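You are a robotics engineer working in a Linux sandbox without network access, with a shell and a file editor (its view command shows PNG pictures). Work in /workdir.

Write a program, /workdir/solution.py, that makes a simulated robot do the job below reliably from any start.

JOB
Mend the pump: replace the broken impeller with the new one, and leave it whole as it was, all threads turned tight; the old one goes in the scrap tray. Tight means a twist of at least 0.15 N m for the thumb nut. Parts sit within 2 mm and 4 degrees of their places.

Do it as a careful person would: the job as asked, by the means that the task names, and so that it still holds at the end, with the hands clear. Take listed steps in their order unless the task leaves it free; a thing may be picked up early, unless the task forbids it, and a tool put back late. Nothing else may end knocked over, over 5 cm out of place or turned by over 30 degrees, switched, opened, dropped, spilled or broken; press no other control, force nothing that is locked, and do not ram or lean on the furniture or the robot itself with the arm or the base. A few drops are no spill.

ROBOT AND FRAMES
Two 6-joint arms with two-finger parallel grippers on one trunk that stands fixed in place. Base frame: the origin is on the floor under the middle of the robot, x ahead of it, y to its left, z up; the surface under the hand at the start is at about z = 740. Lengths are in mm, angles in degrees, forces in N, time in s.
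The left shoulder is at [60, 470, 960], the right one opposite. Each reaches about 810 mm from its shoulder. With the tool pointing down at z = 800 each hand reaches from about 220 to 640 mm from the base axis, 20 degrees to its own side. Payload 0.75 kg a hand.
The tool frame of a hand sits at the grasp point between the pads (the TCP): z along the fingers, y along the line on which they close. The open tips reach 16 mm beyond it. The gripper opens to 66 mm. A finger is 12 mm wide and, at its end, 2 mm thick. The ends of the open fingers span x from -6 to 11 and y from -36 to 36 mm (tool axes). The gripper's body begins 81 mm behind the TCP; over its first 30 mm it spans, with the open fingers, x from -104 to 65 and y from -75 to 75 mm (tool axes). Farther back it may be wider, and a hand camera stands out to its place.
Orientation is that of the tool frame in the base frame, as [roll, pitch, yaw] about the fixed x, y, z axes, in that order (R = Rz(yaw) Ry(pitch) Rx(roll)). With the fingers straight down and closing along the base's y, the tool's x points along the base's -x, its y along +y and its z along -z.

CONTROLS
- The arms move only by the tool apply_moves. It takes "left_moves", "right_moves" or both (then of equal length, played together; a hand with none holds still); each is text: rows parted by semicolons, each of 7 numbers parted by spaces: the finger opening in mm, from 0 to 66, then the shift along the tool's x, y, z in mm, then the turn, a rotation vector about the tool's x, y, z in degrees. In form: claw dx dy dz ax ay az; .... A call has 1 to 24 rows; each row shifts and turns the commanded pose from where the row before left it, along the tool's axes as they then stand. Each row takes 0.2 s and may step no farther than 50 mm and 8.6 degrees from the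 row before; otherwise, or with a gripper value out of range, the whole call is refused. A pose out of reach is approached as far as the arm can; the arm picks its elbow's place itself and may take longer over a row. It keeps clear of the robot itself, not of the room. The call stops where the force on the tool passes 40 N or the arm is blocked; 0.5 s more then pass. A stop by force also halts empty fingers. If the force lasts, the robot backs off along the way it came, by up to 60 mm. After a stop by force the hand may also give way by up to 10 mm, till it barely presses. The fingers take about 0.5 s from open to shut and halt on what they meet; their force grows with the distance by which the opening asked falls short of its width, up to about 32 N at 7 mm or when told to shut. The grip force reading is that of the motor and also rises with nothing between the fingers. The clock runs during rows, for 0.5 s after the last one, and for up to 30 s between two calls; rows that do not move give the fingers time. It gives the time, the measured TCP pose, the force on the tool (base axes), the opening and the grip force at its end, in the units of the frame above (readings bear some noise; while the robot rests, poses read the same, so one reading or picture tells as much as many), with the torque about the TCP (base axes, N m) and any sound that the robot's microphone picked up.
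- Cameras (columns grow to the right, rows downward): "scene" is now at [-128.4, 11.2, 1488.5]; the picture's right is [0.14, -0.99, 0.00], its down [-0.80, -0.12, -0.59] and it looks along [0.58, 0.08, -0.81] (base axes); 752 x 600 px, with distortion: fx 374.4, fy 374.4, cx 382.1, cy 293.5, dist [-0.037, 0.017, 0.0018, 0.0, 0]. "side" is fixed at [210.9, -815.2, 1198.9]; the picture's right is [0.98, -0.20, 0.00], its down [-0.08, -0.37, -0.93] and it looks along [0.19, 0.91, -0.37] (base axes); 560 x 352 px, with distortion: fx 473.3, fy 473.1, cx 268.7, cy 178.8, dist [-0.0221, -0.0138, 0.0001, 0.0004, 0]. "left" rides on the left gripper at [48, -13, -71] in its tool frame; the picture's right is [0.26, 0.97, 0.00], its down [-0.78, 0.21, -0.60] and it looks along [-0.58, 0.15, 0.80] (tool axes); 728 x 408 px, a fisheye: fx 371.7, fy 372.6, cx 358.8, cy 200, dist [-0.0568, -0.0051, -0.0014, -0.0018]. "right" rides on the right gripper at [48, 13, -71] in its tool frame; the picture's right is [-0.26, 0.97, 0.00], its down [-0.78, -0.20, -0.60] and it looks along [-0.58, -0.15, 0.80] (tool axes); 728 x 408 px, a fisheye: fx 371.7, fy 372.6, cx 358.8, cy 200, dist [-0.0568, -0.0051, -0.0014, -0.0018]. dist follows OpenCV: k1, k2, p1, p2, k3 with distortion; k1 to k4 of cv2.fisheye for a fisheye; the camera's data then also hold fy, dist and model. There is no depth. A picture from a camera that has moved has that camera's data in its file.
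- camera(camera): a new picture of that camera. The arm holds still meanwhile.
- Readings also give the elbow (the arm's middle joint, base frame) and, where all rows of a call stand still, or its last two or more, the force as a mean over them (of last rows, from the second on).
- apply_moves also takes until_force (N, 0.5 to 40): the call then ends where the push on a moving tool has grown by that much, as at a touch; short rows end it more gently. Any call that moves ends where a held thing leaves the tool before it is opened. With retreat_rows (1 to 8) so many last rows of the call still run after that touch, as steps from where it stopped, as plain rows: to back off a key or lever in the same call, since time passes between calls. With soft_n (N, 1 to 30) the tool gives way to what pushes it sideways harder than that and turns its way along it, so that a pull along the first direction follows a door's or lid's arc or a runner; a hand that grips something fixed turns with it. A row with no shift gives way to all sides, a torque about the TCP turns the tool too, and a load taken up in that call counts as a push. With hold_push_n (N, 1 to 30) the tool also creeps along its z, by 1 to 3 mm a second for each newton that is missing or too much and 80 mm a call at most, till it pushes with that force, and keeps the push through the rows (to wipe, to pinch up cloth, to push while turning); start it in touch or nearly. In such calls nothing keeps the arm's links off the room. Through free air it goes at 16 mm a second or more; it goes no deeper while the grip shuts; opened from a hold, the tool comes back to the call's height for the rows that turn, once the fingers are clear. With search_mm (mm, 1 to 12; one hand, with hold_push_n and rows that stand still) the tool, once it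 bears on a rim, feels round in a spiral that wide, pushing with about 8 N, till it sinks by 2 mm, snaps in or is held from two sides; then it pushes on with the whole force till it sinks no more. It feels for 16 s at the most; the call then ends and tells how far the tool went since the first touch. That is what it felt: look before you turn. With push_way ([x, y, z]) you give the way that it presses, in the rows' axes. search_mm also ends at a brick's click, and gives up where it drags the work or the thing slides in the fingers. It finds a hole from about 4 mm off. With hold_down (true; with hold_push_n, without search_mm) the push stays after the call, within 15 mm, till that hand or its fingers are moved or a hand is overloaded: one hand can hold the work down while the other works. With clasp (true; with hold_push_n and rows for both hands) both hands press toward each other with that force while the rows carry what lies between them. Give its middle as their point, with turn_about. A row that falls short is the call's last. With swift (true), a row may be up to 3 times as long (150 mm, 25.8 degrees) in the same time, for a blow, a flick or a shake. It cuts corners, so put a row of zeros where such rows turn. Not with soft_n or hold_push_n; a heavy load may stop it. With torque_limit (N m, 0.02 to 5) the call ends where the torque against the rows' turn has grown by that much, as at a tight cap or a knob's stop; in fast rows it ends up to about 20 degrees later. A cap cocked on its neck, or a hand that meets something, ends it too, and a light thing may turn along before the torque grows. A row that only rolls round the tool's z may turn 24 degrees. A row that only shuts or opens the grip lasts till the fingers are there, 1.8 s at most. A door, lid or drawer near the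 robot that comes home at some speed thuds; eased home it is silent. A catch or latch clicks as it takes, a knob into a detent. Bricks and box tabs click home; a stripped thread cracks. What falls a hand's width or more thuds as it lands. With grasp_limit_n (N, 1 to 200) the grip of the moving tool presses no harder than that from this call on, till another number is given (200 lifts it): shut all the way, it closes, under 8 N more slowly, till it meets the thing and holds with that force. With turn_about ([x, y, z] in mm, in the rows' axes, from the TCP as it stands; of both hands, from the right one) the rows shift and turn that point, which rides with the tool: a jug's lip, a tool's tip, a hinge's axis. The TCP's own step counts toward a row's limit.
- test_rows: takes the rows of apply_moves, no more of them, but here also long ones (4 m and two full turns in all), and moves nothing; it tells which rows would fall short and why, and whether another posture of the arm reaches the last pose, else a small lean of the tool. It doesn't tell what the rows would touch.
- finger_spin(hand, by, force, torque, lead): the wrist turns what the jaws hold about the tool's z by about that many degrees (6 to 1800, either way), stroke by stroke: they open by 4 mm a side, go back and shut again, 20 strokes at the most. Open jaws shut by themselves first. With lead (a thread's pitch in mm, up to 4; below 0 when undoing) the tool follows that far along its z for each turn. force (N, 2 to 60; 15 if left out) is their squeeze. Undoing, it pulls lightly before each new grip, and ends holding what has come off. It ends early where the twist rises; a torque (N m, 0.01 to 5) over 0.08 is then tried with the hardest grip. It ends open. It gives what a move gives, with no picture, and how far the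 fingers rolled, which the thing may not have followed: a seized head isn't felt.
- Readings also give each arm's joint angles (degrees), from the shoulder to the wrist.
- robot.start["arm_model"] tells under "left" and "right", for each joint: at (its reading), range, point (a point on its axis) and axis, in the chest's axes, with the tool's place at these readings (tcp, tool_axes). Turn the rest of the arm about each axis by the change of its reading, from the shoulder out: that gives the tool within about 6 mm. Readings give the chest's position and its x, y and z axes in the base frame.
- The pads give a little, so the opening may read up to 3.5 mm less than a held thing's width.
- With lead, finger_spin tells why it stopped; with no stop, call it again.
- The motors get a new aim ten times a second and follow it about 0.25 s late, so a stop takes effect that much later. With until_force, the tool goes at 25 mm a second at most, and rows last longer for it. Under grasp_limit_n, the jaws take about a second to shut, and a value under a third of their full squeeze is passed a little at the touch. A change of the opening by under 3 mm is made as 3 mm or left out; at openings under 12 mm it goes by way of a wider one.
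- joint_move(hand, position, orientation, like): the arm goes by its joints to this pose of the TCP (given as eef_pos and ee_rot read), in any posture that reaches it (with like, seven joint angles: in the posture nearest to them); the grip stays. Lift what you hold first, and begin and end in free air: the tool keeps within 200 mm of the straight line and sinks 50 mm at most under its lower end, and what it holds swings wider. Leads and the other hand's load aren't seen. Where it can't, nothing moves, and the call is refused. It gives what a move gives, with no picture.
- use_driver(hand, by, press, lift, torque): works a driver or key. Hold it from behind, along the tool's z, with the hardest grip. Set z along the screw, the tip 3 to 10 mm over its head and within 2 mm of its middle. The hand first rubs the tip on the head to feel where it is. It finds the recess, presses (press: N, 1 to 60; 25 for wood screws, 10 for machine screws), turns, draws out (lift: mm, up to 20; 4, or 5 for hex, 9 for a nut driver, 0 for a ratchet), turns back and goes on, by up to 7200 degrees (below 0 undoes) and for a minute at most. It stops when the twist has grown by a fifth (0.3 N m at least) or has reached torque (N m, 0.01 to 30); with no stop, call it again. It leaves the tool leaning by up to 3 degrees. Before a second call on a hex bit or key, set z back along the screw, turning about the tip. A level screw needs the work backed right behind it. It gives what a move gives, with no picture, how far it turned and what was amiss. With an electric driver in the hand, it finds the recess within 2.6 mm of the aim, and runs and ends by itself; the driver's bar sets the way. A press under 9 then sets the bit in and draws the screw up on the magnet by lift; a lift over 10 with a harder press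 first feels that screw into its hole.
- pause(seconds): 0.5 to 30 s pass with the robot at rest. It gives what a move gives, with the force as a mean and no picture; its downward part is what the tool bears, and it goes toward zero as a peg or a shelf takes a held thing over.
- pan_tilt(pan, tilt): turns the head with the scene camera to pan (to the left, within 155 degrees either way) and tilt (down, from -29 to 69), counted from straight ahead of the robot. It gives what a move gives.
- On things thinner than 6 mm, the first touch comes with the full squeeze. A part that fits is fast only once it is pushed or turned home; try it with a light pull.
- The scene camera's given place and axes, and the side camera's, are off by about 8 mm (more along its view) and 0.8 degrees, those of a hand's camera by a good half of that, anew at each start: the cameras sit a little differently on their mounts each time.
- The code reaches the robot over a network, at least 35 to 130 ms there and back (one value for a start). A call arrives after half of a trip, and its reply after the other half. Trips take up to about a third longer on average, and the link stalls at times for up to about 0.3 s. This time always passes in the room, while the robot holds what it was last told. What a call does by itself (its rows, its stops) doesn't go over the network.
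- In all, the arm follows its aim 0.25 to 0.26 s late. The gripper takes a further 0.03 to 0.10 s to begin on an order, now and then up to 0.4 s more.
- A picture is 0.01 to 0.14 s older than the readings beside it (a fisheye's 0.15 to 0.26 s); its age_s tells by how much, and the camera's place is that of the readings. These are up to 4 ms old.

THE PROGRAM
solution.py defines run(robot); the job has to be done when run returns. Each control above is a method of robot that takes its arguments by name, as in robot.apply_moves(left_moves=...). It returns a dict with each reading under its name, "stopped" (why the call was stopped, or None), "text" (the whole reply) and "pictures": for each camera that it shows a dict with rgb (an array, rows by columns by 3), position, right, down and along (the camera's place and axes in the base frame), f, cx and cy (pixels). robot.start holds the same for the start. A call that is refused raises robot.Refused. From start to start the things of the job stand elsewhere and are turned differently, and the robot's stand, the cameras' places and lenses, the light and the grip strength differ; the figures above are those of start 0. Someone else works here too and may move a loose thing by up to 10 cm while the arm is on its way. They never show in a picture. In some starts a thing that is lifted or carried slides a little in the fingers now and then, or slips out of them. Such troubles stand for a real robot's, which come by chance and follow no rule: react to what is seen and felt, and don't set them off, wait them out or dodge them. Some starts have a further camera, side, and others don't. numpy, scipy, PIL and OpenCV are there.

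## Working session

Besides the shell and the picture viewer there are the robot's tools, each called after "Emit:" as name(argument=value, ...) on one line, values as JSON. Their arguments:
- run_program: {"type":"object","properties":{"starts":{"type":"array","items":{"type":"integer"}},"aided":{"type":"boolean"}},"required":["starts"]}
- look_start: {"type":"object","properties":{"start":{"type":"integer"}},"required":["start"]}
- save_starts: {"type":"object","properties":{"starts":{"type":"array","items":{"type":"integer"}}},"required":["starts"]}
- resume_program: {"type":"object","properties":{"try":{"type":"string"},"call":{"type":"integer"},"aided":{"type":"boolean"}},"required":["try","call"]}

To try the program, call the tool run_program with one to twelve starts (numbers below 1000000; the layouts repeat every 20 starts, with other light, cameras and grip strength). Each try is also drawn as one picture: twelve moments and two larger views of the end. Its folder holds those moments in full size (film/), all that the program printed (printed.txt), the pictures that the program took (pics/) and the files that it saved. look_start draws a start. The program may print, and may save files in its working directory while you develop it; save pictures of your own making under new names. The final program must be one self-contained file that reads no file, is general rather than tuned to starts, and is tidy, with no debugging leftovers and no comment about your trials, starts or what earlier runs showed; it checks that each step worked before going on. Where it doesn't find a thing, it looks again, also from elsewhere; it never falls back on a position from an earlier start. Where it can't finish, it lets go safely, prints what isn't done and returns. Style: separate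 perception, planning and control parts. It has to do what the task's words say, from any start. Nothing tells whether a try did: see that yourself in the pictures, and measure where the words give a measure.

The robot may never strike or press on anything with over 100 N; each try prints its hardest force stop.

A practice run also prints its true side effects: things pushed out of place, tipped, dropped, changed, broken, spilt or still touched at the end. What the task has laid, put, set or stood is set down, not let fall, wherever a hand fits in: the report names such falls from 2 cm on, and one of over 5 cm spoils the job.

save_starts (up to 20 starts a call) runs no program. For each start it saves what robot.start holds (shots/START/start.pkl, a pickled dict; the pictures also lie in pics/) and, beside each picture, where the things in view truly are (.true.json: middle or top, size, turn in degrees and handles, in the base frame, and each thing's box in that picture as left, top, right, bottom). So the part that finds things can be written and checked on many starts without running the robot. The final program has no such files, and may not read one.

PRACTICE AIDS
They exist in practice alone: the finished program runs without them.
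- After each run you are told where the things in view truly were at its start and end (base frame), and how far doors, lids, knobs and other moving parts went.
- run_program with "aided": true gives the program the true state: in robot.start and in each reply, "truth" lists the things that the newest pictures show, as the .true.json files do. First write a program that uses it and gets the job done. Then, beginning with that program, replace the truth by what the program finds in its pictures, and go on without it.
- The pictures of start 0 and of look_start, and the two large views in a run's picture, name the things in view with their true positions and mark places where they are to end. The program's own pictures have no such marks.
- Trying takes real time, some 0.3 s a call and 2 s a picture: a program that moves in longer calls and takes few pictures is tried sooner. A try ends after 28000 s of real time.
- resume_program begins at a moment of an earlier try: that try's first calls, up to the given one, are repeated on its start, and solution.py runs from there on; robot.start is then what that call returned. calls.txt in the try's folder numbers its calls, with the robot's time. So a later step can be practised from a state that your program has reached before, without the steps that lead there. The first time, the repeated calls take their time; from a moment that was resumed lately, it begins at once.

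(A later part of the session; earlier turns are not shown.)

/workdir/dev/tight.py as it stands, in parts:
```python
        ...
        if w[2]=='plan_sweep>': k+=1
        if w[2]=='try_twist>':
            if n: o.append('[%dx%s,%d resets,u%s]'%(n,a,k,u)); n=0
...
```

```bash
cd /workdir; for s in 0 8; do grep "##\|try_twist" runs/039_start$s/dev.txt | sed 's/  */ /g; s/ p \[.*//' | cut -d' ' -f3- | sed 's/^[0-9]* //; s/## //; s/try_twist> /tw/' | tr '\n' ';'; echo; echo; done; for s in 1 9 12 18 19 6; do grep "##DROP\|TROUBLE" runs/039_start$s/dev.txt | sed 's/  */ /g; s/\.0\b//g' | cut -d' ' -f5- | cut -c1-130; done
```

```text
initial 0.00;grip 8 -5.00 -0.15 6.20;grip 14 -21.00 -0.18 11.70;undone 38.00;grip 8 14.00 -0.08 5.60;grip 8 -3.00 -0.10 5.80;grip 8 -6.00 -0.24 5.90;grip 8 -8.00 -0.10 6.80;grip 12 -16.00 -0.05 9.70;grip 12 -18.00 -0.20 10.00;grip 16 -23.00 -0.22 13.40;grip 16 -24.00 -0.28 13.30;grip 22 -27.00 -0.33 18.90;grip 22 -30.00 -0.26 18.30;grip 32 -43.00 -0.45 31.90;grip 32 -43.00 -0.39 32.00;undone at lean 22 53.00;tw0.40;tw0.32;tw0.57;tight at lean 22 -39.00;grip 14 -39.00 -0.28 12.20;grip 22 -39.00 -0.27 18.70;grip 32 -42.00 -0.41 32.40;undone at lean 12 -80.00;tw0.38;tw0.48;tw0.45;tight at lean 12 -41.00;grip 14 -41.00 -0.18 12.60;grip 22 -42.00 -0.29 18.40;grip 32 -42.00 -0.46 32.20;undone at lean 22 53.00;tw0.44;tw0.57;tw0.57;tight at lean 22 -38.00;grip 14 -38.00 -0.18 11.90;grip 22 -38.00 -0.23 19.50;grip 32 -42.00 -0.35 32.20;

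initial 0.00;grip 8 -4.00 -0.15 5.50;grip 14 -21.00 -0.22 12.70;undone 38.00;grip 8 14.00 -0.08 5.90;grip 8 -1.00 -0.17 5.40;grip 8 -8.00 -0.05 6.60;grip 8 -8.00 -0.05 5.80;grip 12 -16.00 -0.17 10.00;grip 12 -17.00 -0.16 9.50;grip 16 -22.00 -0.27 13.60;grip 16 -23.00 -0.31 14.00;grip 22 -30.00 -0.26 19.90;grip 22 -31.00 -0.29 19.30;grip 32 -43.00 -0.51 33.30;grip 32 -44.00 -0.47 33.10;undone at lean 22 43.00;tw0.42;tw0.43;tw0.47;tight at lean 22 -39.00;grip 14 -39.00 -0.14 12.10;grip 22 -39.00 -0.23 19.70;grip 32 -43.00 -0.41 33.00;undone at lean 12 -80.00;tw0.41;tw0.39;tw0.44;tight at lean 12 -43.00;grip 14 -43.00 -0.17 12.40;grip 22 -44.00 -0.32 19.20;grip 32 -44.00 -0.50 32.40;undone at lean 22 63.00;tw0.52;tw0.61;tw0.65;tight at lean 22 -41.00;grip 14 -41.00 -0.17 11.50;grip 22 -41.00 -0.30 20.00;grip 32 -43.00 -0.51 32.30;

thumb nut high (422.7 97.7 839.7 y-46.4 t1.2) [([485, 59, 758], 39, 180)]
thumb nut low (423.5 -96.3 768.8 y-88.6 t0.5) [([428, -92, 758], 113, 0)]
thumb nut pump (364.1 24.2 834.2 y-93.2 t0.7) [([364, 24, 836], -59, 0)]
cover high (403.6 204.7 858.7 y0.4 t0.3) [([421, 229, 773], 1, 0)]
broken impeller low (406.8 89.6 770.2 y-60.2 t0.7) [([407, 91, 751], -58, 0)]
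new impeller high (498.6 265.3 854.9 y-21.8 t0.1) [([507, 297, 757], -110, 0)]
thumb nut high (355.8 -228.4 847.1 y-110.4 t0.7) [([437, -80, 831], -98, 0), ([335, -214, 758], 129, 0), ([358, -116, 831], -98, 0
thumb nut low (437.6 -238 770.2 y-114 t0.7) [([437, -80, 831], -98, 0), ([335, -214, 758], 129, 0), ([417, -223, 758], -179, 0)]
thumb nut pump (433 -81.5 857.7 y-88.2 t0.6) [([437, -80, 836], -152, 0), ([335, -214, 758], 129, 0), ([417, -223, 758], -179, 0)]
cover high (335.3 -383.9 846.6 y0 t0.4) [([344, -371, 767], 0, 0)]
broken impeller high (501.4 -172.1 836.7 y-112 t1.5) [([493, -144, 751], -111, 0)]
new impeller low (429.1 67.5 775.4 y-49.1 t0.9) [([425, 66, 757], -139, 0)]
thumb nut high (257.8 -149.6 847.4 y-105.3 t0.6) [([465, -101, 831], -98, 0), ([328, -188, 758], -174, 180)]
thumb nut low (281.1 -173.6 775.1 y-91.9 t0.2) [([465, -101, 831], -98, 0), ([328, -188, 758], -174, 180), ([284, -170, 758], -94,
thumb nut pump (463.3 -105.2 857.9 y-99.1 t0.5) [([465, -101, 836], -64, 0), ([328, -188, 758], -174, 180), ([284, -170, 758], -94
cover pump (406.8 -101.2 854.3 y-98.7 t0.8) [([420, -101, 855], -98, 0)]
new impeller low (285.5 -42.7 773.4 y-30.4 t0.3) [([302, -47, 751], 60, 0)]
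thumb nut high (347 217 855 y-97 t0.2) [([436, 54, 831], -104, 0), ([360, 215, 764], 71, 0), ([353, 27, 831], -104, 0)]
thumb nut low (487.1 165.9 759.8 y-62.7 t1.9) [([436, 54, 831], -104, 0), ([360, 215, 764], 71, 0), ([474, 151, 751], 55, 81)]
thumb nut pump (424.4 59.9 847.8 y-104 t0.1) [([480, 148, 758], 119, 180), ([360, 215, 764], 71, 0), ([478, 169, 751], 101, 81)]
cover pump (373 71.8 843.7 y-104.2 t0.6) [([397, 62, 835], -104, 0)]
new impeller low (286.8 145.3 772.3 y-56.5 t0.4) [([295, 136, 751], -148, 0)]
thumb nut high (346 174.7 849.5 y-53.9 t0.7) [([355, 169, 764], -20, 0)]
thumb nut low (470.7 -62 768.9 y-81.4 t0.9) [([452, -68, 758], 132, 0)]
thumb nut pump (374.5 40.2 835.7 y-58.7 t0.2) [([379, 38, 836], -46, 0)]
cover pump (325.7 24 838.4 y-68.8 t0.4) [([348, 23, 845], -69, 12)]
new impeller pump (324.2 21.4 859.6 y-60.5 t0.8) [([348, 125, 752], -30, 152)]
thumb nut high (419.9 199.4 850.8 y-55.7 t0.5) [([401, 212, 764], 130, 0)]
thumb nut low (498.9 168.3 759.9 y-52.3 t1.5) [([501, 144, 758], 108, 0)]
thumb nut pump (422.1 87.1 853.8 y-91 t0.2) [([485, 156, 751], -53, 81)]
cover low (447.3 310.2 778.6 y-41.9 t0.2) [([447, 316, 773], -43, 0)]
broken impeller high (484 228.7 850.2 y-46.9 t0.6) [([514, 232, 757], -47, 0)]
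new impeller pump (376.4 69.7 860.9 y127.9 t0.5) [([382, 71, 829], 43, 35)]
```

```bash
cd /workdir; wc -l src/*.py
```

```text
  134 src/10_geometry.py
  206 src/20_shapes.py
  236 src/30_vision.py
   70 src/35_scene.py
   88 src/37_sight.py
  303 src/40_plan.py
  184 src/50_arm.py
  378 src/60_skills.py
  133 src/70_job.py
 1732 total
```

```bash
cd /workdir; cat src/00*.py src/10*.py src/20*.py
```

```text
"""Mend the pump: take off the thumb nuts and the cover, swap the impeller, and put it all together again.

Lengths are in mm and angles in degrees. Poses are 4 x 4 matrices.
"""
from functools import partial
from itertools import combinations

import cv2
import numpy as np
from numpy.linalg import inv, norm
from scipy.spatial.transform import Rotation

# ======================================================================================================
# Geometry
# ======================================================================================================

UP = np.array([0.0, 0.0, 1.0])
UPPER_ARM, FOREARM, HAND = 305.9, 300.0, 199.75


def pose(axes=None, origin=(0, 0, 0)):
    result = np.eye(4)
    if axes is not None:
        result[:3, :3] = axes
    result[:3, 3] = origin
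    return result


def shift(x, y, z):
    return pose(None, (x, y, z))


def turn(vector):
    return Rotation.from_rotvec(vector, degrees=True).as_matrix()


def turn_of(axes):
    return Rotation.from_matrix(axes).as_rotvec(degrees=True)


def about_z(angle):
    c, s = np.cos(np.radians(angle)), np.sin(np.radians(angle))
    return np.array([[c, -s, 0], [s, c, 0], [0, 0, 1.0]])


def about_y(angle):
    c, s = np.cos(np.radians(angle)), np.sin(np.radians(angle))
    return np.array([[c, 0, s], [0, 1.0, 0], [-s, 0, c]])


def step(six):
    """The pose that shifts by the first three numbers and turns by the last three."""
    return pose(turn(six[3:]), six[:3])


def step_of(frame):
    return np.r_[frame[:3, 3], turn_of(frame[:3, :3])]


def carry(frame, points):
    return np.asarray(points, float) @ frame[:3, :3].T + frame[:3, 3]


def wrap(angle):
    return (angle + 180.0) % 360.0 - 180.0


def bearing(vector):
    return np.degrees(np.arctan2(vector[1], vector[0]))


def polar(radius, angle, z=0.0):
    return np.array([radius * np.cos(np.radians(angle)), radius * np.sin(np.radians(angle)), z])


def web(corners, count):
    """Points on all the lines between the corners."""
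    shares = np.linspace(0, 1, count)[:, None]
    return np.vstack([a * shares + b * (1 - shares) for a, b in combinations(corners, 2)])


def upright(x, y, z, yaw=0.0):
    return pose(about_z(yaw), (x, y, z))


def standing(frame, z):
    """The frame set upright on the level z."""
    return upright(frame[0, 3], frame[1, 3], z, bearing(frame[:, 0]))


def raised(frame, by):
    return shift(0, 0, by) @ frame


def apart(first, second):
    """How far two poses are from each other, seen from above."""
    return norm(first[:2, 3] - second[:2, 3])


def tilt_of(frame):
    return np.degrees(np.arccos(np.clip(frame[2, 2], -1, 1)))


def tool_axes(heading, lean=0.0):
    """Fingers down, the camera looking along the heading, and the tips swung that way by the lean."""
    return about_z(heading) @ about_y(-lean) @ np.diag([-1.0, 1.0, -1.0])


def heading_of(tool):
    return bearing(tool[:, 1]) - 90.0


def forward(joints, shoulder):
    axes = about_z(joints[0]) @ about_y(joints[1])
    point = shoulder + axes[:, 2] * UPPER_ARM
    axes = axes @ about_y(joints[2])
    point = point + axes[:, 2] * FOREARM
    axes = axes @ about_z(joints[3]) @ about_y(joints[4]) @ about_z(joints[5])
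    return pose(axes, point + axes[:, 2] * HAND)


def backward(tool, shoulder):
    """The joint angles, with the elbow up, that bring the tool to this pose."""
    wrist = tool[:3, 3] - tool[:3, 2] * HAND - shoulder
    elbow = np.arccos(np.clip((wrist @ wrist - UPPER_ARM ** 2 - FOREARM ** 2) / (2 * UPPER_ARM * FOREARM), -1, 1))
    lift = np.arctan2(norm(wrist[:2]), wrist[2]) - np.arctan2(FOREARM * np.sin(elbow),
                                                              UPPER_ARM + FOREARM * np.cos(elbow))
    swing = np.arctan2(wrist[1], wrist[0])
    rest = (about_z(np.degrees(swing)) @ about_y(np.degrees(lift + elbow))).T @ tool[:3, :3]
    bend = 1.0 if rest[0, 2] >= 0 else -1.0
    return np.degrees([swing, lift, elbow, np.arctan2(bend * rest[1, 2], bend * rest[0, 2]),
                       bend * np.arccos(np.clip(rest[2, 2], -1, 1)), np.arctan2(bend * rest[2, 1], -bend * rest[2, 0])])


# ======================================================================================================
# Perception: the shapes of the parts
# ======================================================================================================

TABLE = 740.0
STUDS = [polar(52.0, angle) for angle in (90.0, 205.0, 335.0)]
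FLANGE = 68.0
IMPELLER_SEAT = 71.0
NUT_SEAT = 73.0
NUT_HEIGHT = 36.0
BOARD_FLOOR = 6.0
BOARD_PEGS = [(x, -100.0, 0.0) for x in (-55.0, 0.0, 55.0)]
TRAY_FLOOR = 4.0
LEAD, THREAD = 0.8, 2200.0
TIGHT = 0.15


class Shape:
    """The edges of a rigid thing in its own frame, and the upright cylinders that hide them."""

    def __init__(self):
        self.points = np.zeros((0, 3))
        self.tangents = np.zeros((0, 3))
        self.facing = np.zeros((0, 3))
        self.barrels = []
        self.solids = []
        self.swept = []

    def _add(self, points, tangents, facing=None):
        self.points = np.vstack([self.points, points])
        self.tangents = np.vstack([self.tangents, tangents])
        self.facing = np.vstack([self.facing, np.zeros_like(points) if facing is None else facing])
        return self

    def ring(self, radius, z, centre=(0, 0), span=(0.0, 360.0), pitch=2.0, near_side=False):
        count = max(3, int(np.radians(span[1] - span[0]) * radius / pitch))
        angles = np.radians(span[0] + (np.arange(count) + 0.5) / count * (span[1] - span[0]))
        out = np.c_[np.cos(angles), np.sin(angles), np.zeros(count)]
        return self._add(out * radius + (centre[0], centre[1], z), np.cross(UP, out), out if near_side else None)

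    def line(self, start, end, pitch=2.0, near_side=False):
        start, end = np.array(start, float), np.array(end, float)
        count = max(2, int(norm(end - start) / pitch))
        along = np.tile((end - start) / norm(end - start), (count, 1))
        points = start + ((np.arange(count) + 0.5) / count)[:, None] * (end - start)
        return self._add(points, along, np.cross(along, UP) if near_side else None)

    def oblong(self, half_x, half_y, corner, z, pitch=5.0, near_side=False):
        for quarter in range(4):
            a, b = (half_x, half_y) if quarter % 2 == 0 else (half_y, half_x)
            axes = about_z(90 * quarter)
            self.line(axes @ (a, corner - b, z), axes @ (a, b - corner, z), pitch, near_side)
            if corner > 0:
                self.ring(corner, z, axes @ (a - corner, b - corner, 0), (90 * quarter, 90 * quarter + 90),
                          pitch, near_side)
        return self

    def barrel(self, radius, low, high, centre=(0, 0), pitch=2.0):
        """An upright cylinder whose two outlines count as edges."""
        self.barrels.append((centre[0], centre[1], radius, low, high, pitch))
        return self

    def solid(self, radius, low, high, centre=(0, 0)):
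        self.solids.append((centre[0], centre[1], radius, low, high))
        return self

    def plus(self, other, frame, edges=True):
        """This shape together with another that stands upright at the frame; without edges it only hides."""
        both = Shape()._add(self.points, self.tangents, self.facing)
        both.barrels, both.solids = list(self.barrels), list(self.solids)
        x, y, z = frame[:3, 3]
        for a, b, radius, low, high in other.solids:
            both.solid(radius, low + z, high + z, carry(frame, (a, b, 0)))
        if edges:
            axes = frame[:3, :3].T
            both._add(carry(frame, other.points), other.tangents @ axes, other.facing @ axes)
            for a, b, radius, low, high, pitch in other.barrels:
                both.barrel(radius, low + z, high + z, carry(frame, (a, b, 0)), pitch)
        return both

    def hulls(self):
        return [np.array([polar(radius + 1, angle, z) + (x, y, 0) for angle in range(0, 360, 30) for z in (low, high)])
                for x, y, radius, low, high in self.solids + self.swept]

    def clearance(self, points):
        """How near the points come to the solids, which are taken to reach all the way down."""
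        x, y, radius, _, high = np.array(self.solids).T
        beside, above = np.hypot(points[:, :1] - x, points[:, 1:2] - y) - radius, points[:, 2:] - high
        return np.where((beside > 0) & (above > 0), np.hypot(beside, above), np.maximum(beside, above)).min()

    def hides(self, points, eye):
        hidden = np.zeros(len(points), bool)
        way = eye - points
        rise = np.where(np.abs(way[:, 2]) < 1e-6, 1e-6, way[:, 2])
        flat = (way[:, :2] ** 2).sum(1) + 1e-9
        for x, y, radius, low, high in self.solids:
            a, b = (low + 0.3 - points[:, 2]) / rise, (high - 0.3 - points[:, 2]) / rise
            enter, leave = np.clip(np.minimum(a, b), 0, 1), np.clip(np.maximum(a, b), 0, 1)
            offset = points[:, :2] - (x, y)
            nearest = np.clip(-(offset * way[:, :2]).sum(1) / flat, enter, leave)
            hidden |= (leave > enter) & (norm(offset + nearest[:, None] * way[:, :2], axis=1) < radius - 0.3)
        return hidden

    def edges(self, eye):
        """The edge points that can be seen from the eye, with their tangents."""
        way = eye - self.points
        shown = ~self.facing.any(axis=1) | ((way * self.facing).sum(1) > 0.12 * norm(way, axis=1))
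        points, tangents = [self.points[shown]], [self.tangents[shown]]
        for x, y, radius, low, high, pitch in self.barrels:
            towards = eye[:2] - (x, y)
            if norm(towards) < 1.5 * radius:
                continue
            spread = np.degrees(np.arccos(radius / norm(towards)))
            count = max(2, int((high - low) / pitch))
            heights = low + (np.arange(count) + 0.5) / count * (high - low)
            for side in (-1, 1):
                points.append(polar(radius, bearing(towards) + side * spread) + (x, y, 0) + np.outer(heights, UP))
                tangents.append(np.tile(side * UP, (count, 1)))
        points, tangents = np.vstack(points), np.vstack(tangents)
        shown = ~self.hides(points, eye)
        return points[shown], tangents[shown]


def nut_shape():
    nut = Shape().ring(11.7, NUT_HEIGHT).barrel(11.9, 25, 35).barrel(5.85, 4, 22).ring(8.1, 1.4, pitch=1.5)
    return nut.solid(11.7, 24, NUT_HEIGHT).solid(5.85, 0, 24.6).solid(8.1, 0, 1.4)


def ear(shape, stud, radius, z, taper, length):
    """Adds the outline of a lug round a stud."""
    angle = bearing(stud)
    shape.ring(radius, z, stud, (angle - 75, angle + 75), 1.5).solid(radius - 0.4, z - 5, z - 0.5, stud)
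    shape.solid(radius, z - 5, z - 0.5, 0.78 * stud)
    for side in (-1, 1):
        start = stud + polar(radius, angle + side * (90 - taper), z)
        shape.line(start, start + polar(length, angle + side * (180 - taper)), 1.5)


def cover_shape():
    cover = Shape().ring(17.05, 55).ring(13.9, 55).barrel(17.05, 38, 53).ring(34, 27, pitch=4).ring(37.05, 24, pitch=3)
    cover.solid(17, 20, 55).solid(34, 0, 27).solid(37, 0, 24)
    for radius in (42, 52, 60):
        cover.solid(10.5, 4, 24, polar(radius, 34))
    for stud in STUDS:
        ear(cover, stud, 9.05, 5.0, 11.3, 13)
        cover.ring(2.85, 5.0, stud, pitch=1.2)
    return cover


def base_shape():
    base = Shape().oblong(74.4, 64.4, 8.3, 14.5).oblong(75.2, 65.1, 8.3, 7.5, near_side=True)
    return base.solid(41.5, 62, FLANGE + 1).solid(38, 14, 62)


def motor_shape():
    motor = base_shape()
    for first, last in ((90, 205), (205, 335), (335, 450)):
        motor.ring(41.8, 69.3, span=(first + 17, last - 17))
    for stud in STUDS:
        ear(motor, stud, 8.85, 69.3, 6.8, 11)
        motor.barrel(2.4, 72, 86, stud).solid(2.4, FLANGE, 88, stud)
    return motor


def impeller_shape(vanes):
    impeller = Shape().ring(21, 2, pitch=1.5).ring(6.1, 22, pitch=1).ring(7, 20.9, pitch=1).barrel(7, 14, 20.5, pitch=1)
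    for angle in vanes:
        axes = about_z(angle)
        for side in (-1.3, 1.3):
            impeller.line(axes @ (8, side, 12.9), axes @ (22.5, side, 12.9), 1.3)
            impeller.line(axes @ (23, side, 3), axes @ (23, side, 12.5), 2)
        impeller.line(axes @ (23, -1, 12.9), axes @ (23, 1, 12.9), 0.6)
        for radius in np.arange(8, 22.1, 2):
            impeller.solid(1.5, 2, 12.9, axes @ (radius, 0, 0))
    impeller.swept.append((0, 0, 22, 0, 13))
    return impeller.solid(7, 0, 21).solid(6, 0, 22).solid(21, 0, 2)


def finger_shape(gap):
    """The outlines of both fingers as the hand's camera sees them."""
    fingers = Shape()
    for side in (-1, 1):
        def at(x, y, z):
            return x, side * (y + gap / 2), z
        fingers.line(at(8.9, 3.1, 14.4), at(17.4, 21.0, -27.4), pitch=1.8)
        fingers.line(at(4.7, 0.0, 16.2), at(-0.6, 0.0, 16.2), pitch=0.7)
        fingers.line(at(-1.8, 0.1, 14.6), at(-18.3, 4.7, -31.3), pitch=1.7)
    return fingers


def finger_hulls(gap):
    """Convex pieces that together cover the fingers."""
    wedge = [(8.5, 0, 16.2), (8.5, 2.3, 16.2), (-1.2, 0, 16.2), (-1.2, 2.3, 16.2),
             (19.6, 4, -38), (19.6, 25.7, -38), (-26, 6.8, -52), (-20, 25, -38)]
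    heel = [(x, y, z) for x, z in ((19, -36), (25, -43), (28, -52), (27, -62), (0, -66), (-26, -52))
            for y in (4, 30)]
    return [np.array(piece) * (1, side, 1) + (0, side * gap / 2, 0) for piece in (wedge, heel) for side in (-1, 1)]


NUT, COVER, BASE, MOTOR = nut_shape(), cover_shape(), base_shape(), motor_shape()
OLD_IMPELLER, NEW_IMPELLER = impeller_shape((180, 270)), impeller_shape((0, 90, 180, 270))
STUD = Shape().barrel(2.4, 2, 13, pitch=0.8)
TRAY = Shape().oblong(75, 60, 8, 30).oblong(74, 59, 8, 0, near_side=True)
BOARD = Shape().oblong(105, 150, 0, 9, pitch=8).oblong(105, 150, 0, 0, pitch=8, near_side=True)

cat: 'src/00*.py': No such file or directory
```

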